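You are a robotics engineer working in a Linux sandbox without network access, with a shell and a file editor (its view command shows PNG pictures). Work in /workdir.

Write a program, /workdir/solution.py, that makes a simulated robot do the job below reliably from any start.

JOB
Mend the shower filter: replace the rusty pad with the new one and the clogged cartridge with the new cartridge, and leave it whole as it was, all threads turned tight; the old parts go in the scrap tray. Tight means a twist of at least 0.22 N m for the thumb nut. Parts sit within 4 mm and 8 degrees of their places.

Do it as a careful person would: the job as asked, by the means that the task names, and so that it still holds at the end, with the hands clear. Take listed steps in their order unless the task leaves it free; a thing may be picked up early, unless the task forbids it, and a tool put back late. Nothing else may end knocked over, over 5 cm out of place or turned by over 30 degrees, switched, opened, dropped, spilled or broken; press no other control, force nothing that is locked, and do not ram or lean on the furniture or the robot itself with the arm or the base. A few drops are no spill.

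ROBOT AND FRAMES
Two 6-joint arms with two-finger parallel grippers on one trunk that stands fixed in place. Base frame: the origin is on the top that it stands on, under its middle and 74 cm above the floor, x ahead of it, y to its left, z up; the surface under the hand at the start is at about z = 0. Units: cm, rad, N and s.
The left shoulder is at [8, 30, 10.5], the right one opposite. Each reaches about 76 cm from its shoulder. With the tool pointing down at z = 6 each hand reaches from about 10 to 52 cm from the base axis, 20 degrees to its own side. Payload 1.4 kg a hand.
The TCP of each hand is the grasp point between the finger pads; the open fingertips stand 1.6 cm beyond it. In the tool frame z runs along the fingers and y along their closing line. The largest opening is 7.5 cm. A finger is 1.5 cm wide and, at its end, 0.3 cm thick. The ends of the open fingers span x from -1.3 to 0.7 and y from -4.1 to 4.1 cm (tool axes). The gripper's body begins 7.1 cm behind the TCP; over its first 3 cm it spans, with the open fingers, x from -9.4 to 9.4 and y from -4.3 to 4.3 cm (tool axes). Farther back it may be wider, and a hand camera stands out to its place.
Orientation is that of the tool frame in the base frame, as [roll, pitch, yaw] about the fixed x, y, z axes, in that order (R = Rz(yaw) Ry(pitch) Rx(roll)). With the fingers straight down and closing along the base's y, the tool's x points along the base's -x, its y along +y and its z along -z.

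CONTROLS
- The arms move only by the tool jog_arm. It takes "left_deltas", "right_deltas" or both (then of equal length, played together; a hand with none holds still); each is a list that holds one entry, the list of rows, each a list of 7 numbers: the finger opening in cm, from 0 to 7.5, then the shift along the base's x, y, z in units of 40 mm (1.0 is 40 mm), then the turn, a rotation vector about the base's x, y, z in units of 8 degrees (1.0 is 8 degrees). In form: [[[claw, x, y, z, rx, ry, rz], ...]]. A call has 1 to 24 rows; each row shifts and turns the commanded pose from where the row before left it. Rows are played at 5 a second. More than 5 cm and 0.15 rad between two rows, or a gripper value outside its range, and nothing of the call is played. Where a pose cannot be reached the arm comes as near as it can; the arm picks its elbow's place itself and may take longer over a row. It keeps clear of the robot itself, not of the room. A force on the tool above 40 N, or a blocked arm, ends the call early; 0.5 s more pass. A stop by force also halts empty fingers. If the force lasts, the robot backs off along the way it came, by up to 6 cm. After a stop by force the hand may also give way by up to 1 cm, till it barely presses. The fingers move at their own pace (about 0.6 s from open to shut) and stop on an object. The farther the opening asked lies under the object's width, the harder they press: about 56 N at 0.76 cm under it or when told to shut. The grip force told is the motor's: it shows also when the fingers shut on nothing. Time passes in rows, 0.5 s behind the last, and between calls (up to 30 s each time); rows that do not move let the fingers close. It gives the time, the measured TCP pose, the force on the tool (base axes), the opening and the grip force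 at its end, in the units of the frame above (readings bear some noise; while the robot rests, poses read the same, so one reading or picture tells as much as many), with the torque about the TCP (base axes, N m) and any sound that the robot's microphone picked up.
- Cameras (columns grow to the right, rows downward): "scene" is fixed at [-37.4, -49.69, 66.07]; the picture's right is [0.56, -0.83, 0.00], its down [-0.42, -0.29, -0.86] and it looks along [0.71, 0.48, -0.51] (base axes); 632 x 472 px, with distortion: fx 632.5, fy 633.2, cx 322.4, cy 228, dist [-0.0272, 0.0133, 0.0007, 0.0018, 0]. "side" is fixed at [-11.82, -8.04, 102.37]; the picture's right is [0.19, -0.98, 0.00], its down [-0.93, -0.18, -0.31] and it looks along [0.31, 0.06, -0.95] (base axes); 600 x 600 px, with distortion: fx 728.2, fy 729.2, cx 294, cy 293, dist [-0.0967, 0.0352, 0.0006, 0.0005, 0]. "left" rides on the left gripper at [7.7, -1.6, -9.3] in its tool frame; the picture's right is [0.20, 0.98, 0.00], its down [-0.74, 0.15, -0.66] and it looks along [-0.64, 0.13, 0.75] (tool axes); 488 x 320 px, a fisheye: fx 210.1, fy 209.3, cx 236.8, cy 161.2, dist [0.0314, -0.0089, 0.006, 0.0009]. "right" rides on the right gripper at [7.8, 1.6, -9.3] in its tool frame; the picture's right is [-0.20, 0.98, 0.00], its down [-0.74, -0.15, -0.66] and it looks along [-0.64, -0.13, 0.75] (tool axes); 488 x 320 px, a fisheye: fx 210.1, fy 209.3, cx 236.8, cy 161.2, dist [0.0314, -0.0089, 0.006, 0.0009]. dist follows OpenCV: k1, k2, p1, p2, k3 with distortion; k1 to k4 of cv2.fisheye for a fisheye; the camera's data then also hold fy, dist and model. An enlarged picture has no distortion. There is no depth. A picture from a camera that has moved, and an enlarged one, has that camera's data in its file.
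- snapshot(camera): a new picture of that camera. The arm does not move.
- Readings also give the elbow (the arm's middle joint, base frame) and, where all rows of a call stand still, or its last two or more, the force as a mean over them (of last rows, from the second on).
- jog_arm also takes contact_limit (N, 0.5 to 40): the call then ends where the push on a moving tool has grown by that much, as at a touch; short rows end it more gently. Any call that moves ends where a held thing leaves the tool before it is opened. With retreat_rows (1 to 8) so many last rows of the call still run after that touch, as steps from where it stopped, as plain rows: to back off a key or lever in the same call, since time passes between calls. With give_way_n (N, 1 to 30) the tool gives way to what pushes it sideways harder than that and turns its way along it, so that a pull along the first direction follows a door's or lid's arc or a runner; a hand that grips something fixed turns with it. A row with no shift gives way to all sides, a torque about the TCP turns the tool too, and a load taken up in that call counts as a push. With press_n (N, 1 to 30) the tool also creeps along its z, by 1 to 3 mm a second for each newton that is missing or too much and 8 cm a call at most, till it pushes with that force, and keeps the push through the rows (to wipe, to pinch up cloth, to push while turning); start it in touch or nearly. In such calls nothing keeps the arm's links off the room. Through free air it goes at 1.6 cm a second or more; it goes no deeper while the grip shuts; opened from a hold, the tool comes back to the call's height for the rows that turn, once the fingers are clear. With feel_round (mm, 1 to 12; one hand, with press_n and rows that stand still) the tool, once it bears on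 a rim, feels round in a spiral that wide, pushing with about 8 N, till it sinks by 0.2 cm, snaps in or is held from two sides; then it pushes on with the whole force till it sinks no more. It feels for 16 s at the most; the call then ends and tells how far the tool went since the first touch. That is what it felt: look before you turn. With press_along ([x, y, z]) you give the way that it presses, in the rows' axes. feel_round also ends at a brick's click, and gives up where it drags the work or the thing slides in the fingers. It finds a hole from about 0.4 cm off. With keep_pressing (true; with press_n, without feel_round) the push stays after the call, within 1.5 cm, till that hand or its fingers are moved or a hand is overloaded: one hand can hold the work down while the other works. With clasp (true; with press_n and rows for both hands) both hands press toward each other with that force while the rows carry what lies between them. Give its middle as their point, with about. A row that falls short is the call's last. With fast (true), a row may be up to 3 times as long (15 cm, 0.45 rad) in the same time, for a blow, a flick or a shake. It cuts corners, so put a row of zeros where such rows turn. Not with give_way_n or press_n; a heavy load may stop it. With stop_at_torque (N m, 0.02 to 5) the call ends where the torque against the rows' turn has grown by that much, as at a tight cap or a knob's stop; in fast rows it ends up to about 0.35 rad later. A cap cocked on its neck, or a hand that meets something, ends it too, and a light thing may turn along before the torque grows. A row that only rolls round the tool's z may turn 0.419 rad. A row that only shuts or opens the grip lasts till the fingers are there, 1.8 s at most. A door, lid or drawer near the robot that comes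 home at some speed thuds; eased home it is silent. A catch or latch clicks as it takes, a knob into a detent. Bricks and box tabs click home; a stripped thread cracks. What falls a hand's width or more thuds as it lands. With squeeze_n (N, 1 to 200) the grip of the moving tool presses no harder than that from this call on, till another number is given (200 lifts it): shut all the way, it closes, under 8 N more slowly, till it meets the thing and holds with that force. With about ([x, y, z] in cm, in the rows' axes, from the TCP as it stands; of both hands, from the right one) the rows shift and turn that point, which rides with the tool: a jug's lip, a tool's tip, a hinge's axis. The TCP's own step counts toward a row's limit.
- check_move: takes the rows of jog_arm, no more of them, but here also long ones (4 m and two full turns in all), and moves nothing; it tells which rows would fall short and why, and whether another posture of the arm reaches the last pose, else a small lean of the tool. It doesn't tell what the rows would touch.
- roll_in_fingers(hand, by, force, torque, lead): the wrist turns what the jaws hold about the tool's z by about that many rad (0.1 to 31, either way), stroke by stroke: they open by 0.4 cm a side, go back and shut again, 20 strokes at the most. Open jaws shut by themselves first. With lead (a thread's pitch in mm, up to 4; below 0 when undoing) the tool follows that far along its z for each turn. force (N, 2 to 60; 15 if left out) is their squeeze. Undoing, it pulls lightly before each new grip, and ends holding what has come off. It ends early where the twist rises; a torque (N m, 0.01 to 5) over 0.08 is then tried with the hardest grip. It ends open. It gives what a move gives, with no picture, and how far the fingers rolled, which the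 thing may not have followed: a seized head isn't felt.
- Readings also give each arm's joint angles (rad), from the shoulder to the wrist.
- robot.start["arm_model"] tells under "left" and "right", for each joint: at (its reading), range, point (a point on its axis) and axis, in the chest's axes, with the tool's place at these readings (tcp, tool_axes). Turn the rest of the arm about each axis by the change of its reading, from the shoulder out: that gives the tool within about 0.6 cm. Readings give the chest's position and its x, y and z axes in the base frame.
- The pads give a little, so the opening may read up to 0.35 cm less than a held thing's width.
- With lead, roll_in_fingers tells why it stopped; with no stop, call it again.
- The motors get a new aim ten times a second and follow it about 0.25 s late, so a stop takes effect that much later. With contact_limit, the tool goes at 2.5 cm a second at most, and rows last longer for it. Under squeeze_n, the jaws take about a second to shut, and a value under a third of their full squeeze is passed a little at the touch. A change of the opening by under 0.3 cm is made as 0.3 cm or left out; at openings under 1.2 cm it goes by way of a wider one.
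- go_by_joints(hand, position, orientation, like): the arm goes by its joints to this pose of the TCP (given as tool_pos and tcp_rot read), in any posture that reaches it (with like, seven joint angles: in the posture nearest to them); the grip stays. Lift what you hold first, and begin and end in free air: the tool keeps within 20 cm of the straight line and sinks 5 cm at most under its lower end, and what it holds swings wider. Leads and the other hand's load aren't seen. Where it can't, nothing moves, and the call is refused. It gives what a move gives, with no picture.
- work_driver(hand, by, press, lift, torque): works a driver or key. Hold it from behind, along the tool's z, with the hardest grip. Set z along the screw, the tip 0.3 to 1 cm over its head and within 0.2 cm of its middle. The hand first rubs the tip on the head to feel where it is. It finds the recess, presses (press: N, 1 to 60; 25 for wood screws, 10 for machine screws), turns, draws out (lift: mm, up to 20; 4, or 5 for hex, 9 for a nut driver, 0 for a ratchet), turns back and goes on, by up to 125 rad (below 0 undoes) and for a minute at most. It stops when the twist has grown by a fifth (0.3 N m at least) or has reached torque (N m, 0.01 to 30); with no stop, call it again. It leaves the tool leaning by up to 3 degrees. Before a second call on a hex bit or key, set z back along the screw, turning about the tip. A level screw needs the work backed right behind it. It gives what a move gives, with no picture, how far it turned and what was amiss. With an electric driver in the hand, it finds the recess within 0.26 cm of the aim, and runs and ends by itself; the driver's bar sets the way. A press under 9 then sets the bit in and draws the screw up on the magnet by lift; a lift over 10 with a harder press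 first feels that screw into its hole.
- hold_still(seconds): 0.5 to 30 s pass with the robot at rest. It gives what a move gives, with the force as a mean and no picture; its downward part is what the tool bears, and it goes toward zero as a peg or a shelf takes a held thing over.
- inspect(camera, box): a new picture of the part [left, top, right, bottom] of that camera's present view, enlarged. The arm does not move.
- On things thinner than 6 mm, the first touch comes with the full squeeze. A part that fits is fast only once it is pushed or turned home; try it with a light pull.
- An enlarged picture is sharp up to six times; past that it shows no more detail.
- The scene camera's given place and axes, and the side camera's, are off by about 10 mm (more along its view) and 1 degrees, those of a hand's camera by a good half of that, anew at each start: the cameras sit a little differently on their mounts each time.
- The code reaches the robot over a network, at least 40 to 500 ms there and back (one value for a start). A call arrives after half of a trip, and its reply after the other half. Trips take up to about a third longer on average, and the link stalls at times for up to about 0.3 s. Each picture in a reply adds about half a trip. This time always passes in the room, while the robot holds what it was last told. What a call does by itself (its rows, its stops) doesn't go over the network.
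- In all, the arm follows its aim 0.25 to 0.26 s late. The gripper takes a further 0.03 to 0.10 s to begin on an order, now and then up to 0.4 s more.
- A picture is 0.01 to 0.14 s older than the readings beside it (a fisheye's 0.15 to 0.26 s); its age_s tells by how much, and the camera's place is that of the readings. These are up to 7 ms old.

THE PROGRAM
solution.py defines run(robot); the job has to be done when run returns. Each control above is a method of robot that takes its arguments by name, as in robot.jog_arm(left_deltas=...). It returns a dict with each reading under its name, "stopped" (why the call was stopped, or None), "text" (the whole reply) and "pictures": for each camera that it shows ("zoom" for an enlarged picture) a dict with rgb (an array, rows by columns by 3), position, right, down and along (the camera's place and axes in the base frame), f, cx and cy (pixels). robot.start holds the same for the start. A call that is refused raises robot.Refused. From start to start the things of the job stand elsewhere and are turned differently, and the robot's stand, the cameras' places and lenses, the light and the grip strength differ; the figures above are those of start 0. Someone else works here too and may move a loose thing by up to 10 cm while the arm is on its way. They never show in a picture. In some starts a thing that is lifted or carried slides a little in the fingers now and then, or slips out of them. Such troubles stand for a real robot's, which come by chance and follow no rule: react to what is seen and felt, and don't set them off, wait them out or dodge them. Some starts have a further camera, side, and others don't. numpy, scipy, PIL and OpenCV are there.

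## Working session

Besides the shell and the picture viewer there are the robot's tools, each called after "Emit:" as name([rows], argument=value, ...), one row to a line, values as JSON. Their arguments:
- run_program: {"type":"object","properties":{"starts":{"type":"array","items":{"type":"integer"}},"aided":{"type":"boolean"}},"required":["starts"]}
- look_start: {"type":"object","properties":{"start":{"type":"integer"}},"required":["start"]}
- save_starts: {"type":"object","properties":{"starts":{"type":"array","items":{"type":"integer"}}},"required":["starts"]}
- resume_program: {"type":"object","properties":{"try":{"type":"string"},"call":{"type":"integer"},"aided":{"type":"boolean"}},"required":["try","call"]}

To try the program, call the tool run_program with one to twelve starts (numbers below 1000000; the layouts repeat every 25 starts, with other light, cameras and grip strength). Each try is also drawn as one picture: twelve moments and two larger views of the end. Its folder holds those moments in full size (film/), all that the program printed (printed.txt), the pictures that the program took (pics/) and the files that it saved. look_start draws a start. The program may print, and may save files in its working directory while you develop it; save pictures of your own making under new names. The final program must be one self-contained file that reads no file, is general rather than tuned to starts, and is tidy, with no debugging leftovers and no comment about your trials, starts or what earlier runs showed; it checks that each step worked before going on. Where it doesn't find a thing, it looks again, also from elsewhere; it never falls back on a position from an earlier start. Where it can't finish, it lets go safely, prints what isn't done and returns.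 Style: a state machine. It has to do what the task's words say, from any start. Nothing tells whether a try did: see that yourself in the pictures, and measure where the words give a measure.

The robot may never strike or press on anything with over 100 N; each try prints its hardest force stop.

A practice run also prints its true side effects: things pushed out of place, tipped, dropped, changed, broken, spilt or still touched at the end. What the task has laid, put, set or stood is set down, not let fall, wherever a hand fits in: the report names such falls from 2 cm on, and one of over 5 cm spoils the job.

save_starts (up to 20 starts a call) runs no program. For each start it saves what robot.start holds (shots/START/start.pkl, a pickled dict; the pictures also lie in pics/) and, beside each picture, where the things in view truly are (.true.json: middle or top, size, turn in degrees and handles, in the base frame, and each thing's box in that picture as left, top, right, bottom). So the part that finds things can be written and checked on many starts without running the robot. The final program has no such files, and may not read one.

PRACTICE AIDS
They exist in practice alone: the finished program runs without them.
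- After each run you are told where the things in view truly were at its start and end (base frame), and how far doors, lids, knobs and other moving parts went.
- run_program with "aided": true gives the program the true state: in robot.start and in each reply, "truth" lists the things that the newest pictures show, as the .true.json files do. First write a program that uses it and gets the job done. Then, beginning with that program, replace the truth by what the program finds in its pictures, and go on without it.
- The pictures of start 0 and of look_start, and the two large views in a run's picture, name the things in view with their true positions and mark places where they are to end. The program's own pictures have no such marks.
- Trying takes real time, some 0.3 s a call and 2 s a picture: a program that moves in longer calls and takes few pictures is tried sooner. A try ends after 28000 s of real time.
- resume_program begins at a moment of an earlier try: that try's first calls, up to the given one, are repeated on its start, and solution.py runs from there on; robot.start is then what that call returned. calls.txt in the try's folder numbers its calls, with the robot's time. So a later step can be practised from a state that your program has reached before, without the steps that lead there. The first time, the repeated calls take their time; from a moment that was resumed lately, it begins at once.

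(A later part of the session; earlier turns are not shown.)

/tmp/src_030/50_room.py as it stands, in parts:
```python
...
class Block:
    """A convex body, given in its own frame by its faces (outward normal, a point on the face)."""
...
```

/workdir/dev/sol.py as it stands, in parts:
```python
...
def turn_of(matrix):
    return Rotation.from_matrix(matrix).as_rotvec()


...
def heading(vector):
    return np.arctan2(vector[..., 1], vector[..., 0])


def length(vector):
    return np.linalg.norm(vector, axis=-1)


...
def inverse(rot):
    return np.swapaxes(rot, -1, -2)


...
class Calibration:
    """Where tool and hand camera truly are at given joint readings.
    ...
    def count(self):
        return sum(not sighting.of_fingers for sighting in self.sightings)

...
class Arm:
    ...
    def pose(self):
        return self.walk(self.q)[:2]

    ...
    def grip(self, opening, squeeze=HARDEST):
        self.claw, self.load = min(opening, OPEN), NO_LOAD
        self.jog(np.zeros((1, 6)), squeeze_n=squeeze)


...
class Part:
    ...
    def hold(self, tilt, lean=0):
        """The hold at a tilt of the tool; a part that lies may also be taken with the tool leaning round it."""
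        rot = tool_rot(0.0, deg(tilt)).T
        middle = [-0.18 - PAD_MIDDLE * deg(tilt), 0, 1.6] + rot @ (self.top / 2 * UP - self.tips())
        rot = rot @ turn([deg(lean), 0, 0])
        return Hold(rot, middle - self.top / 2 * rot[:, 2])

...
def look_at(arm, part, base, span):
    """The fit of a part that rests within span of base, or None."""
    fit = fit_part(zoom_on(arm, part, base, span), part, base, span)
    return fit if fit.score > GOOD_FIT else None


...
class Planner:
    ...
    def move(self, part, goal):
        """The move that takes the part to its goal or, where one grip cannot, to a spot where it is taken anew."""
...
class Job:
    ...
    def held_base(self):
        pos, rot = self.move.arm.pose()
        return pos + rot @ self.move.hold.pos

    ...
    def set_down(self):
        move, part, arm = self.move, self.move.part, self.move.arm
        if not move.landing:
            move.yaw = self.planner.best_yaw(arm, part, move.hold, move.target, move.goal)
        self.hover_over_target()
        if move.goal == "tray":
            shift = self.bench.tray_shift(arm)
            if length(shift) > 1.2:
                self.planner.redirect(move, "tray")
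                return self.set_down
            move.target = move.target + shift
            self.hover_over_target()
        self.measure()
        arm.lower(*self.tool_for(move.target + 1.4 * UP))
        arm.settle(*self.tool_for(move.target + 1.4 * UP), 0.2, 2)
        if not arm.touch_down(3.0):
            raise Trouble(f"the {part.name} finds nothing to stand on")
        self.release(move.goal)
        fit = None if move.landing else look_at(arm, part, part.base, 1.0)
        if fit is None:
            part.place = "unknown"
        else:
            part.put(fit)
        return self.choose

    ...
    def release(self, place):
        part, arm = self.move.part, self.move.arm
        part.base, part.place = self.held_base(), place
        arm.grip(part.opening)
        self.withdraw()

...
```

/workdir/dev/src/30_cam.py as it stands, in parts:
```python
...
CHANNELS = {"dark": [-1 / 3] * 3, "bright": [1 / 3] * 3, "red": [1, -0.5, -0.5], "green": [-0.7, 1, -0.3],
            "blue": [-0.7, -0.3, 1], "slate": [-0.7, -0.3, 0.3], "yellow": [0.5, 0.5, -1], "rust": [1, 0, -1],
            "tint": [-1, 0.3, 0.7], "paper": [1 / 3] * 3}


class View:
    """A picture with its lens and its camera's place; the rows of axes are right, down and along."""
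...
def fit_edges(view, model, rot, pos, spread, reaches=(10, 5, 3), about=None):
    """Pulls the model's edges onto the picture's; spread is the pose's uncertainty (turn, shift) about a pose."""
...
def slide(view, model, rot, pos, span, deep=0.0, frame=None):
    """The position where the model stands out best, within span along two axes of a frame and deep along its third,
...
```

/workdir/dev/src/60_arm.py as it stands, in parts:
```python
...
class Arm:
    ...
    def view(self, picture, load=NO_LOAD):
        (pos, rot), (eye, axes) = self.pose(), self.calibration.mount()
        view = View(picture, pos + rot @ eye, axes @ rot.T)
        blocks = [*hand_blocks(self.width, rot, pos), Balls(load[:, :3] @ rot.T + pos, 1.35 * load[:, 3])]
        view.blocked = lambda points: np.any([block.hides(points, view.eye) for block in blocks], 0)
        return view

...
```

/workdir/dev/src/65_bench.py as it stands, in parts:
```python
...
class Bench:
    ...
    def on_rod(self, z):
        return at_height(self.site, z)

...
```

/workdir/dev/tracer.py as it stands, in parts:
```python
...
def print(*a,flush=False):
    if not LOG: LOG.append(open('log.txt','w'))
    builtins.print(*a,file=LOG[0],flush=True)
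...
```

```bash
cd /workdir/dev && cat src/60_arm.py
```

```text
# ---------------------------------------------------------------- an arm

OPEN = 7.5
HARDEST, LEAST_PINCH = 200, 1.0
CLEARANCE = 1.8
JOINT_MARGIN = 0.02
DRAG = np.array([3.0, 6.0, 5.0, 3.5, 4.5, 3.5]) * 1e-3     # how far friction holds each joint behind its aim
STANCE_SCALE = np.array([30, 1, 1, 12, 15, 15])
LEVERS = np.array([35, 35, 30, 18, 14, 10])               # about how far each joint moves the hand for one rad
NO_LOAD = np.zeros((0, 4))


class Arm:
    """An arm with its hand camera. A posture is its six joint readings; a stance is the (bearing, radius, height,
    yaw, tilt, lean) of its tool about its foot, the yaw being counted from the bearing."""

    def __init__(self, robot, side, obstacles):
        self.robot, self.side, self.obstacles = robot, side, obstacles
        self.chain = Chain(robot.start, side)
        self.foot = at_height(self.chain.points[0], 0)
        self.inward = -np.sign(self.foot[1])
        self.q, self.slack, self.drag = self.chain.zero, np.zeros(6), np.zeros(6)
        self.claw, self.load, self.load_width = OPEN, NO_LOAD, 0.0
        self.random = np.random.default_rng(0)
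        self.note(robot.start)
        self.visited, self.shunned = [self.q], []
        self.lens = robot.start["pictures"][side]
        view = View(self.lens)
        self.calibration = Calibration(self.chain, (view.eye - self.read_pos) @ self.read_rot, view.axes @ self.read_rot)

    # ---- readings

    def note(self, reply):
        def reading(name):
            return np.array(reply[f"{self.side}_{name}"], float)
        self.read_pos, self.read_rot = reading("tool_pos"), Rotation.from_euler("xyz", reading("tcp_rot")).as_matrix()
        q = solve_joints(self.chain.walk, self.read_pos, self.read_rot, reading("joint angles")[JOINTS])[0]
        self.q, self.slack = q, np.clip(self.slack + (q - self.q) / 0.004, -1, 1)
        self.width, self.pinch, self.torque = reading("width"), reading("gripper_force"), reading("torque")

    def walk(self, q):
        return self.calibration.walk(q, self.slack)

    def pose(self):
        return self.walk(self.q)[:2]

    # ---- pictures

    def view(self, picture, load=NO_LOAD):
        (pos, rot), (eye, axes) = self.pose(), self.calibration.mount()
        view = View(picture, pos + rot @ eye, axes @ rot.T)
        blocks = [*hand_blocks(self.width, rot, pos), Balls(load[:, :3] @ rot.T + pos, 1.35 * load[:, 3])]
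        view.blocked = lambda points: np.any([block.hides(points, view.eye) for block in blocks], 0)
        return view

    def snapshot(self):
        return self.view(self.robot.snapshot(camera=self.side)["pictures"][self.side], self.load).mask_hand()

    def zoom(self, point, radius):
        """An enlarged picture of what lies within radius of the point."""
        view = self.view(self.lens)
        half = max(25.0, view.f * np.arctan(radius / length(point - view.eye)))
        size = np.array(view.rgb.shape[1::-1])
        middle = np.clip(view.project(point), 20, size - 20)
        frame = [int(v) for v in (*np.maximum(middle - half, 0), *np.minimum(middle + half, size))]
        return self.view(self.robot.inspect(camera=self.side, box=frame)["pictures"]["zoom"])

    # ---- stances

    def stance(self, pos, rot):
        away = pos - self.foot
        turned = inverse(about_z(heading(away))) @ rot @ DOWN
        angles = Rotation.from_matrix(turned.reshape(-1, 3, 3)).as_euler("ZYX").reshape(pos.shape) * [1, 1, -1]
        return np.concatenate([np.stack([heading(away), length(away[..., :2]), pos[..., 2]], -1), angles], -1)

    def pose_at(self, stances):
        bearing, radius, z, yaw, tilt, lean = np.moveaxis(stances, -1, 0)
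        pos = self.foot + np.stack([radius * np.cos(bearing), radius * np.sin(bearing), z], -1)
        return pos, tool_rot(bearing + yaw, tilt, lean)

    def bearing(self, point):
        return heading(point - self.foot)

    def yaw_at(self, point):
        """The tool's yaw, counted from the point's bearing."""
        return wrap(heading(self.pose()[1][:, 1]) - np.pi / 2 - self.bearing(point))

    def reach(self, stances):
        """The joint readings at these stances, and how far they stay from the joints' limits."""
        guess = np.broadcast_to(self.chain.zero, stances.shape) * [0, 1, 1, 1, 1, 0]
        guess[..., [0, 5]] = stances[..., [0, 3]] * np.sign(self.chain.axes[[0, 5], 2])
        q, solved = solve_joints(self.walk, *self.pose_at(stances), guess)
        return q, np.where(solved, self.chain.margin(q), -1.0)

    def limb_balls(self, joints, upper_arm):
        """The centres of the balls that fill the upper arm, or the forearm and wrist."""
        ends = [(1, 2, 6)] if upper_arm else [(2, 3, 6), (3, 4, 2)]
        return np.concatenate([joints[..., a, None, :] + np.linspace(0, 1, count)[:, None]
                               * (joints[..., b, None, :] - joints[..., a, None, :]) for a, b, count in ends], -2)

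    def hand(self, width=None, load=None):
        balls = hand_balls(self.width if width is None else width, self.calibration.eye[1])
        return np.vstack([balls, self.load if load is None else load])

    def body(self):
        """The arm as an obstacle."""
        pos, rot, joints, _ = self.walk(self.q)
        hand = self.hand()[self.hand()[:, 3] > 0.6]
        limbs = np.vstack([self.limb_balls(joints, True), self.limb_balls(joints, False)])
        return Balls(np.vstack([hand[:, :3] @ rot.T + pos, limbs]), np.r_[hand[:, 3] + 1.5, np.full(len(limbs), 6.0)])

    def gap(self, q, obstacles, hand=None):
        """The gap of hand and forearm to the obstacles, and of the hand to its own upper arm."""
        hand = self.hand() if hand is None else hand
        pos, rot, joints, _ = self.walk(q)
        centres = hand[:, :3] @ inverse(rot) + pos[..., None, :]
        upper_arm, forearm = self.limb_balls(joints, True), self.limb_balls(joints, False)
        gap = (length(centres[..., None, :] - upper_arm[..., None, :, :]).min(-1) - hand[:, 3] - 4.0).min(-1)
        centres, radii = np.concatenate([centres, forearm], -2), np.r_[hand[:, 3], np.full(forearm.shape[-2], 4.2)]
        for obstacle in obstacles:
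            gap = np.minimum(gap, (obstacle.distance(centres) - radii).min(-1))
        return gap

    def clearance(self, stances, obstacles, hand=None):
        """The gap and the joints' margin at these stances."""
        q, margin = self.reach(stances)
        return self.gap(q, obstacles, hand), margin

    def viewpoints(self, target, radius, distances, careful=False):
        """Free stances from which the camera has what lies within radius of the target in the clear part of its
        picture. A careful arm stays high and near its foot."""
        low, high = ([-0.9, 16, 18, -1, -0.5, 0], [0.9, 21, 27, 1, 0.2, 0]) if careful else (
            [-0.9, 15, 14, -2, -0.65, 0], [0.9, 45, 30, 2, 0.4, 0])
        stances = self.random.uniform(low, high, (25000, 6)) + self.bearing(target) * np.eye(6)[0]
        (pos, rot), (eye, axes) = self.pose_at(stances), self.calibration.mount()
        sight = apply(axes @ inverse(rot), target - pos - apply(rot, eye))
        (across, up), half = np.arctan2(sight[:, :2] * [1, -1], sight[:, 2:]).T, np.arctan(radius / length(sight))
        stances = stances[(np.abs(across) + half < deg(45)) & (up + half < deg(42)) & (up - half / 2 > deg(4))
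                          & (length(sight) > distances[0]) & (length(sight) < distances[1])][:600]
        if len(stances):
            gap, margin = self.clearance(stances, self.obstacles(self))
            stances = stances[(gap > (4.5 if careful else 3)) & (margin > 0.06)]
        return stances

    def posture(self, stances):
        """The joint readings at these stances, or as near them as the joints allow."""
        return np.clip(self.reach(stances)[0], self.chain.low + JOINT_MARGIN, self.chain.high - JOINT_MARGIN)

    def route(self, goal):
        """Postures that lead to the goal's clear of everything; a load is kept low and upright where it can be."""
        ends, obstacles = np.array([self.q, goal]), self.obstacles(self)
        gaps, (first, last) = self.gap(ends, obstacles), self.stance(*self.walk(ends)[:2])
        if gaps[1] < 0:
            raise Trouble(f"the {self.side} arm cannot go there")

        def blocked(q):
            away = length((q[:, None] - ends) * LEVERS)
            return self.gap(q, obstacles) < np.minimum(CLEARANCE, (gaps - 0.15 + 0.15 * away).min(1))

        for count, scatter in ((0, 0.0), (200, 0.6), (400, 1.0), (600, 1.5), (900, 1.5)):
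            nodes = ends
            if count:
                mixes = 1.6 * self.random.random((count, 1)) + self.random.normal(-0.3, 0.25, (count, 6))
                noise = self.random.normal(0, scatter, (count, 6)) * [0.22, 7, 8, 0.6, 0.3, 0]
                noise[:, 2] = np.abs(noise[:, 2])
                stances = first + np.clip(mixes, 0, 1) * (last - first) + noise * (self.random.random((count, 6)) < 0.6)
                stances[::6, 2], stances[::6, 4] = self.random.uniform(18, 26, len(stances[::6])), deg(-25)
                postures = self.posture(stances)
                nodes = np.vstack([ends, postures[~blocked(postures)]])
            stances = self.stance(*self.walk(nodes)[:2])
            unease = (0.04 * stances[:, 2] + length(stances[:, 4:] - last[4:])) * bool(len(self.load))
            path = cheapest_path(nodes, LEVERS, unease, blocked)
            if path is not None:
                return path
        raise Trouble(f"the {self.side} arm finds no free way")

    # ---- motion

    def jog(self, rows, **limits):
        """Plays rows of (shift, turn); returns why the robot stopped them, if it did."""
        rows = [[float(self.claw), *map(float, row[:3] / 4), *map(float, row[3:] / deg(8))] for row in rows]
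        for i in range(0, len(rows), 24):
            reply = self.robot.jog_arm(**{self.side + "_deltas": [rows[i:i + 24]]}, **limits)
            self.note(reply)
            if len(self.load) and (self.width < self.load_width - 0.7 or self.pinch < LEAST_PINCH):
                self.load = NO_LOAD
                raise Trouble(f"the {self.side} hand has lost its load")
            if reply["stopped"]:
                return reply["stopped"]
        return None

    def follow(self, q, step=3.0, turn_step=0.12, rest=1, **limits):
        """Goes through closely spaced postures, of which the first is about the present one, easing in and out."""
        q = np.vstack([self.q, np.clip(q, self.chain.low, self.chain.high)])
        pos, rot = self.chain.walk(q)[:2]
        spans = np.maximum(length(np.diff(pos, axis=0)) / step, length(turn_of(rot[1:] @ inverse(rot[:-1]))) / turn_step)
        times = np.r_[0, np.cumsum(spans)]
        count = int(times[-1]) + (3 if times[-1] > 2 else 1)
        pace = np.minimum(np.minimum(np.arange(1, count + 1), np.arange(count, 0, -1)), 2.5)
        moments = np.r_[0, np.cumsum(pace)] / pace.sum() * times[-1]
        q = np.stack([np.interp(moments, times, column) for column in q.T], -1)
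        drags = [self.drag]
        for change in np.diff(q, axis=0):
            drags.append(np.clip(drags[-1] + 2 * change, -DRAG, DRAG))
        pos, rot = self.chain.walk(q + drags - self.drag)[:2]
        self.drag = drags[-1]
        rows = np.c_[np.diff(pos, axis=0), turn_of(rot[1:] @ inverse(rot[:-1]))]
        return self.jog(np.vstack([rows, np.zeros((rest, 6))]), **limits)

    def trace(self, pos, rot, **options):
        """Goes through closely spaced poses."""
        return self.follow(solve_joints(self.walk, pos, rot, self.reach(self.stance(pos, rot))[0])[0], **options)

    def line(self, pos, rot=None, **options):
        """Goes straight to a pose."""
        here, facing = self.pose()
        swing = np.zeros(3) if rot is None else turn_of(rot @ facing.T)
        shares = np.linspace(0, 1, int(length(pos - here) + 10 * length(swing)) + 2)[:, None]
        return self.trace(here + shares * (pos - here), turn(shares * swing) @ facing, **options)

    def settle(self, pos, rot, tolerance=0.1, tries=6):
        """Corrects what the soft joints have left undone."""
        for _ in range(tries):
            here, facing = self.pose()
            if length((pos - here) * [1, 1, 0.6]) < tolerance and length(turn_of(rot @ facing.T)) < 0.01 + 0.1 * tolerance:
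                break
            self.line(pos, rot, step=1.5, rest=0)

    def reach_for(self, pos, rot=None, **options):
        """Goes straight to a pose, where nothing should stop it."""
        stopped = self.line(pos, rot, **options)
        if stopped:
            raise Trouble(f"the {self.side} arm was stopped: {stopped}")

    def shift(self, way, **options):
        self.reach_for(self.pose()[0] + way, **options)

    def rise(self, height, **options):
        self.shift(height * UP, **options)

    def lower(self, pos, rot):
        """Goes down to a pose a stretch at a time, and no farther once something holds the hand back."""
        for stretches in range(int((self.pose()[0][2] - pos[2]) / 2.5) + 1, 0, -1):
            aim = at_height(pos, pos[2] + (self.pose()[0][2] - pos[2]) * (stretches - 1) / stretches)
            if self.line(aim, rot, step=1.3) or self.pose()[0][2] > aim[2] + 0.7:
                self.shunned.append(self.stance(pos, rot))
                raise Trouble(f"something holds the {self.side} hand back")

    def touch_down(self, depth):
        """Sinks in small steps until the hand falls behind its aim, then takes its weight off again; tells whether
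        it touched within depth."""
        self.rise(-0.5, rest=0)
        start = self.pose()[0][2]
        for sunk in np.arange(0.3, depth - 0.5, 0.3):
            self.rise(-0.3, rest=0)
            behind = self.pose()[0][2] - (start - sunk)
            if behind > 0.3:
                self.rise(behind, rest=0)
                return True
        return False

    def swing(self, axis, yaw, rise=0.0, **options):
        """Goes round an upright axis to this yaw."""
        pos, rot = self.pose()
        shares = np.linspace(0, 1, 30)
        turns = about_z(shares * (yaw - self.yaw_at(axis)))
        return self.trace(axis + apply(turns, pos - axis) + np.outer(shares * rise, UP), turns @ rot, **options)

    def travel(self, pos, rot):
        self.travel_to(self.stance(pos, rot), 0.0)

    def travel_to(self, stance, near_enough=0.1):
        goal = self.posture(stance)
        if np.abs(goal - self.q).max() > near_enough:
            corners = self.route(goal)
            postures = np.vstack([np.linspace(a, b, 25) for a, b in zip(corners, corners[1:])])
            stopped = self.follow(postures, step=2.5 if len(self.load) else 3.8)
            if stopped:
                raise Trouble(f"the {self.side} arm was stopped on its way: {stopped}")

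    def grip(self, opening, squeeze=HARDEST):
        self.claw, self.load = min(opening, OPEN), NO_LOAD
        self.jog(np.zeros((1, 6)), squeeze_n=squeeze)
```

```bash
cd /workdir/dev && python3 - <<'E'
p='src/80_job.py'; s=open(p).read()
s=s.replace('''        fit = None if move.landing else look_at(arm, part, part.base, 1.0)
''','''        fit = None if move.landing and not part.lying else look_at(arm, part, part.base, 1.0)
''')
s=s.replace('''        part.base, part.place = self.held_base(), place
        arm.grip(part.opening)
''','''        part.base, part.yaw, part.place = self.held_base(), heading(arm.pose()[1] @ self.move.hold.rot[:, 0]), place
        arm.grip(part.opening)
''')
open(p,'w').write(s)
E
python3 build.py; awk 'length>120{print FILENAME":"FNR": "$0}' src/*.py; python3 - <<'E'
import re,collections
s=open('/workdir/dev/sol.py').read()
words=collections.Counter(re.findall(r'[A-Za-z_]\w*',s))
print([n for n in re.findall(r'(?:def|class) (\w+)',s) if words[n]<2],[n for n in words if n.isupper() and len(n)>3 and words[n]<2])
E
python3 -m pyflakes sol.py; cat src/20_kin.py src/50_room.py
```

```text
src/50_room.py:57:     body = Block([((0, 0, 1), (0, 0, -6.8)), ((1, 0, 0), (1.2, 0, 0)), ((-1, 0, 0), (-10, 0, 0)), ((0, 0, -1), (0, 0, -15)),
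src/60_arm.py:29:         self.calibration = Calibration(self.chain, (view.eye - self.read_pos) @ self.read_rot, view.axes @ self.read_rot)
src/60_arm.py:196:         spans = np.maximum(length(np.diff(pos, axis=0)) / step, length(turn_of(rot[1:] @ inverse(rot[:-1]))) / turn_step)
src/60_arm.py:225:             if length((pos - here) * [1, 1, 0.6]) < tolerance and length(turn_of(rot @ facing.T)) < 0.01 + 0.1 * tolerance:
src/65_bench.py:294:         fit = fit_edges(view, model, np.eye(3), slide(view, model, np.eye(3), np.zeros(3), 1.6, 0.8), [0.01] * 3 + [0.7] * 3)
src/70_plan.py:80:         ease, entry = (self.ease(arm, nut, hold, self.bench.on_rod(nut.seat)[None], "rod", rise)[0] for rise in (1.3, None))
['run'] ['INTER_LINEAR', 'BORDER_REPLICATE']
# ---------------------------------------------------------------- kinematics and their calibration

JOINTS = [0, 1, 3, 4, 5, 6]
DOWN = np.diag([-1.0, 1.0, -1.0])


def tool_rot(yaw, tilt, lean=0.0):
    """The fingers point down; a negative tilt swings them away from the camera's side, lean swings them sideways."""
    return about_z(yaw) @ DOWN @ turn(np.multiply.outer(tilt, [0, 1, 0])) @ turn(np.multiply.outer(lean, [1, 0, 0]))


class Chain:
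    """An arm's six joints, as the robot's own model has them."""

    def __init__(self, start, side):
        model, chest, axes = start["arm_model"][side], np.array(start["chest position"]), np.array(start["chest axes"])
        self.zero = np.array(model["at"])[JOINTS]
        self.low, self.high = np.array(model["range"])[JOINTS].T + [[0.035], [-0.035]]
        self.points = np.array(model["point"])[JOINTS] @ axes + chest
        self.axes = unit(np.array(model["axis"])[JOINTS] @ axes)
        self.crossing = np.cross(np.eye(3), self.axes[:, None])
        self.tcp = np.array(model["tcp"]) @ axes + chest
        self.tool = Rotation.from_matrix((np.array(model["tool_axes"]) @ axes).T).as_matrix()

    def walk(self, q):
        """The tool's position and rotation, and the joints' points and axes."""
        rot, shift = np.broadcast_to(np.eye(3), q.shape[:-1] + (3, 3)), np.zeros(q.shape[:-1] + (3,))
        points, axes = [], []
        for j, crossing in enumerate(self.crossing):
            points.append(rot @ self.points[j] + shift)
            axes.append(rot @ self.axes[j])
            angle = (q[..., j] - self.zero[j])[..., None, None]
            rot = rot @ (np.eye(3) + np.sin(angle) * crossing + (1 - np.cos(angle)) * (crossing @ crossing))
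            shift = points[-1] - rot @ self.points[j]
        return rot @ self.tcp + shift, rot @ self.tool, np.stack(points, -2), np.stack(axes, -2)

    def margin(self, q):
        return np.minimum(q - self.low, self.high - q).min(-1)


def solve_joints(walk, pos, rot, q):
    """The joint angles near q at which walk gives these poses, and whether it does."""
    for _ in range(16):
        at, facing, points, axes = walk(q)
        miss = np.concatenate([pos - at, 20 * small_turn(rot @ inverse(facing))], -1)
        if np.abs(miss).max(initial=0) < 2e-3:
            break
        slopes = np.concatenate([np.cross(axes, at[..., None, :] - points), 20 * axes], -1)
        step = np.linalg.solve(slopes @ inverse(slopes) + 0.1 * np.eye(6), slopes @ miss[..., None])[..., 0]
        q = q + step / np.maximum(1, np.abs(step).max(-1, keepdims=True) / 0.35)
    return q, (np.abs(miss).max(-1) < 0.02) & ((rot * facing).sum((-1, -2)) > 2)


@dataclass
class Sighting:
    """The pose of the filter, or of the arm's own fingers, in a hand camera's frame."""
    q: np.ndarray
    slack: np.ndarray
    rot: np.ndarray
    pos: np.ndarray
    weight: np.ndarray
    of_fingers: bool


class Calibration:
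    """Where tool and hand camera truly are at given joint readings.

    Its values are the camera's turn and shift on its mount, the shift of the arm's foot, and for each joint its
    offset, its backlash and the two parts of its encoder's wobble.
    """
    SPREAD = np.repeat([0.008, 0.5, 0.9, 0.045, 0.045, 0.003, 0.003] + [0.012] * 4, 3)

    def __init__(self, chain, eye, axes):
        self.chain, self.eye, self.axes = chain, eye, axes
        self.values, self.sightings = np.zeros(len(self.SPREAD)), []

    def walk(self, q, slack=0.0, values=None):
        values = self.values if values is None else values
        foot, offset, backlash, sine, cosine = np.split(values, [6, 9, 15, 21, 27], -1)[1:]
        pos, rot, points, axes = self.chain.walk(q + offset + backlash * slack + sine * np.sin(q) + cosine * np.cos(q))
        return pos + foot, rot, points + foot[..., None, :], axes

    def foot_shift(self):
        return self.values[6:9]

    def count(self):
        return sum(not sighting.of_fingers for sighting in self.sightings)

    def mount(self, values=None):
        """The camera's place and axes in the tool's frame."""
        values = self.values if values is None else values
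        return self.eye + values[..., 3:6], self.axes @ turn(-values[..., :3])

    def misses(self, sighting, values, site):
        """How far a sighting lies from what these values and the filter's site (x, y, yaw) foretell."""
        eye, axes = self.mount(values)
        if sighting.of_fingers:
            rot, pos = axes, apply(axes, -eye)
        else:
            at, facing = self.walk(sighting.q, sighting.slack, values)[:2]
            axes = axes @ inverse(facing)
            rot, pos = axes @ about_z(site[..., 2]), apply(axes, site * [1, 1, 0] - at - apply(facing, eye))
        return np.concatenate([small_turn(rot @ sighting.rot.T), pos - sighting.pos], -1)

    def add(self, q, slack, view, fit, of_fingers=False):
        both, pos = np.kron(np.eye(2), view.axes), view.axes @ (fit.pos - view.eye)
        information = both @ fit.information @ both.T
        lever = np.block([[np.eye(3), np.zeros((3, 3))], [np.cross(pos, np.eye(3)), np.eye(3)]])
        floor = lever @ np.diag(np.repeat([0.001, 0.03], 3) ** 2) @ lever.T
        weight = information @ np.linalg.inv(np.eye(6) + floor @ information)
        self.sightings.append(Sighting(q, slack, view.axes @ fit.rot, pos, weight, of_fingers))


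def calibrate(calibrations, site, site_spread):
    """Fits the arms' values, and the filter's site within its spread, to all sightings; returns the site."""
    spread = np.concatenate([site_spread, *[c.SPREAD for c in calibrations]])
    state = np.concatenate([np.zeros(3), *[c.values for c in calibrations]]) / spread
    trials = np.vstack([np.zeros(len(state)), 1e-3 * np.eye(len(state))])
    for step in range(7):
        information, pull = np.eye(len(state)), state.copy()
        values = (state + trials) * spread
        for calibration, own in zip(calibrations, np.split(values[:, 3:], len(calibrations), 1)):
            for sighting in calibration.sightings:
                misses = calibration.misses(sighting, own, site + values[:, :3])
                slopes = (misses[1:] - misses[0]) * 1e3
                doubt = 1 + misses[0] @ sighting.weight @ misses[0] / 25 * (step > 1)
                information += slopes @ sighting.weight @ slopes.T / doubt
                pull += slopes @ sighting.weight @ misses[0] / doubt
        state = state - np.linalg.solve(information, pull)
    for calibration, own in zip(calibrations, np.split((state * spread)[3:], len(calibrations))):
        calibration.values = own
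    return site + (state * spread)[:3]


# ---------------------------------------------------------------- what stands in the way

@dataclass
class Post:
    """An upright cylinder that stands on the table."""
    pos: np.ndarray
    radius: float
    top: float

    def distance(self, points):
        out, above = length(points[..., :2] - self.pos[:2]) - self.radius, points[..., 2] - self.top
        return np.hypot(np.maximum(out, 0), np.maximum(above, 0)) + np.minimum(np.maximum(out, above), 0)


class Block:
    """A convex body, given in its own frame by its faces (outward normal, a point on the face)."""

    def __init__(self, faces, rot, pos):
        normals, points = (np.array(column, float) for column in zip(*faces))
        self.normals = unit(normals) @ rot.T
        self.levels = (self.normals * (points @ rot.T + pos)).sum(1)

    def distance(self, points):
        return (points @ self.normals.T - self.levels).max(-1)

    def hides(self, points, eye):
        near, far = self.normals @ eye - self.levels, points @ self.normals.T - self.levels
        crossing = near / np.where(np.abs(near - far) < 1e-9, 1e-9, near - far)
        first = np.where(near > 0, np.where(far < 0, crossing, np.inf), 0).max(-1)
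        return first < np.where((near <= 0) & (far > 0), crossing, 1).min(-1)


@dataclass
class Balls:
    centres: np.ndarray
    radii: np.ndarray

    def distance(self, points):
        return (length(points[..., None, :] - self.centres) - self.radii).min(-1)

    def hides(self, points, eye):
        return (length(np.cross(unit(points - eye)[..., None, :], self.centres - eye)) < self.radii).any(-1)


def box(low, high, yaw, pos):
    return Block([(-axis, low) for axis in np.eye(3)] + [(axis, high) for axis in np.eye(3)], about_z(yaw), pos)


def leaflet_block(yaw, pos):
    low, high = (-10, -21.5, 0), (10, 21.5, 26.8)
    faces = [(-axis, low) for axis in np.eye(3)] + [(axis, high) for axis in np.eye(3)]
    return Block(faces + [((-26.5, 0, 15.15), low)], about_z(yaw), pos)


def hand_blocks(width, rot, pos):
    """What may hide things from the hand's camera: the gripper's body and the two fingers."""
    body = Block([((0, 0, 1), (0, 0, -6.8)), ((1, 0, 0), (1.2, 0, 0)), ((-1, 0, 0), (-10, 0, 0)), ((0, 0, -1), (0, 0, -15)),
                  ((0, 1, 0), (0, 5.5, 0)), ((0, -1, 0), (0, -5.5, 0))], rot, pos)
    return [body] + [Block([((0, -s, 0), (0, s * width / 2, 0)), ((1, 0, 0), (0.65, 0, 0)), ((0, 0, 1), (0, 0, 1.75)),
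                   ((-3.1, 0, 2.63), (-0.9, 0, 1.65)), ((0, s, 0.3), (0, s * (width / 2 + 0.42), 1.6))], rot, pos)
            for s in (-1, 1)]


def hand_balls(width, camera_y):
    """Balls (x, y, z, radius) in the tool's frame that fill fingers, gripper and camera."""
    finger = [(0.25, 0.17, 1.3, 0.33), (-0.55, 0.17, 1.3, 0.33), (0.05, 0.3, 0.1, 0.55), (-1.6, 0.3, -0.1, 0.55),
              (-0.1, 0.5, -1.5, 0.7), (-3.0, 0.6, -1.9, 0.75), (-0.5, 1.0, -3.8, 1.2), (-5.2, 1.0, -3.7, 1.2),
              (-8.3, 1.0, -4.7, 1.2)]
    balls = [(x, s * (width / 2 + y), z, radius) for x, y, z, radius in finger for s in (-1, 1)]
    balls += [(x, y, -7.7, 1.9) for x in (-1.2, -4.45, -7.7) for y in (-2.7, 0, 2.7)]
    balls += [(-4.45, 0, -12, 3.2), (-4.45, 0, -16.4, 3.8), (1, camera_y / 2, -12.4, 1.2), (4.5, camera_y, -11.8, 1.5),
              (8.5, camera_y, -10.2, 2.4)]
    return np.array(balls)


def cheapest_path(nodes, scale, unease, blocked):
    """A chain of free straight legs from the first node to the second; legs are tested only as they are wanted."""
    points = nodes * scale
    spans = length(points[:, None] - points) + 1e-6
    costs, free = spans ** 1.1 * (1 + unease[:, None] + unease) + 2, set()
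    for _ in range(120):
        totals, previous = dijkstra(costs, indices=1, return_predecessors=True)
        if not np.isfinite(totals[0]):
            return None
        path = [0]
        while path[-1] != 1:
            path.append(previous[path[-1]])
        for a, b in set(zip(path, path[1:])) - free:
            steps = np.linspace(nodes[a], nodes[b], int(spans[a, b] / 1.2) + 2)
            hits = steps[blocked(steps)]
            if len(hits):
                away = length(points - hits[len(hits) // 2] * scale)
                costs *= np.where((away[:, None] + away) ** 2 - spans ** 2 < 4 * 2.5 ** 2, 1.6, 1)
                costs[a, b] = costs[b, a] = np.inf
            else:
                free.add((a, b))
        if free >= set(zip(path, path[1:])):
            return nodes[path]
    return None
python3.13: No module named pyflakes
```

```bash
cd /workdir/dev && python3 - <<'E'
def rep(p,a,b):
    s=open(p).read(); assert s.count(a)==1,(p,a); open(p,'w').write(s.replace(a,b))
s=open('src/50_room.py').read()
old=s[s.index("    body = Block([((0, 0, 1), (0, 0, -6.8))"):s.index("def hand_balls")]
rep('src/50_room.py',old,'''    body = [((0, 0, 1), (0, 0, -6.8)), ((0, 0, -1), (0, 0, -15)), ((1, 0, 0), (1.2, 0, 0)), ((-1, 0, 0), (-10, 0, 0)),
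            ((0, 1, 0), (0, 5.5, 0)), ((0, -1, 0), (0, -5.5, 0))]
    fingers = [[((0, -s, 0), (0, s * width / 2, 0)), ((0, s, 0.3), (0, s * (width / 2 + 0.42), 1.6)),
                ((1, 0, 0), (0.65, 0, 0)), ((0, 0, 1), (0, 0, 1.75)), ((-3.1, 0, 2.63), (-0.9, 0, 1.65))]
               for s in (-1, 1)]
    return [Block(faces, rot, pos) for faces in (body, *fingers)]


''')
rep('src/60_arm.py','''        view = View(self.lens)
        self.calibration = Calibration(self.chain, (view.eye - self.read_pos) @ self.read_rot, view.axes @ self.read_rot)
''','''        view, rot = View(self.lens), self.read_rot
        self.calibration = Calibration(self.chain, (view.eye - self.read_pos) @ rot, view.axes @ rot)
''')
rep('src/60_arm.py','''        spans = np.maximum(length(np.diff(pos, axis=0)) / step, length(turn_of(rot[1:] @ inverse(rot[:-1]))) / turn_step)
        times = np.r_[0, np.cumsum(spans)]
''','''        shifts, turns = length(np.diff(pos, axis=0)), length(turn_of(rot[1:] @ inverse(rot[:-1])))
        times = np.r_[0, np.cumsum(np.maximum(shifts / step, turns / turn_step))]
''')
rep('src/60_arm.py','''            if length((pos - here) * [1, 1, 0.6]) < tolerance and length(turn_of(rot @ facing.T)) < 0.01 + 0.1 * tolerance:
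''','''            miss, twist = length((pos - here) * [1, 1, 0.6]), length(turn_of(rot @ facing.T))
            if miss < tolerance and twist < 0.01 + 0.1 * tolerance:
''')
rep('src/65_bench.py','''        fit = fit_edges(view, model, np.eye(3), slide(view, model, np.eye(3), np.zeros(3), 1.6, 0.8), [0.01] * 3 + [0.7] * 3)
''','''        start = slide(view, model, np.eye(3), np.zeros(3), 1.6, 0.8)
        fit = fit_edges(view, model, np.eye(3), start, [0.01] * 3 + [0.7] * 3)
''')
rep('src/70_plan.py','''        ease, entry = (self.ease(arm, nut, hold, self.bench.on_rod(nut.seat)[None], "rod", rise)[0] for rise in (1.3, None))
''','''        seat = self.bench.on_rod(nut.seat)[None]
        ease, entry = (self.ease(arm, nut, hold, seat, "rod", rise)[0] for rise in (1.3, None))
''')
rep('src/30_cam.py',''', "rust": [1, 0, -1],
            "tint": [-1, 0.3, 0.7], "paper": [1 / 3] * 3}''',''',
            "tint": [-1, 0.3, 0.7], "paper": [1 / 3] * 3}''')
E
grep -n '"rust"' src/*; python3 build.py; awk 'length>120{print FILENAME":"FNR": "$0}' src/*.py; python3 f1.py "range(0,25,8)" "[0]" 2>&1 | tail -5 | cut -c1-250; cp devsol.py ../solution.py; cat devsol.py
```

```text
import sys; sys.path.insert(0,'/workdir/dev')
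import tracer
def run(robot): tracer.drive(robot)
```

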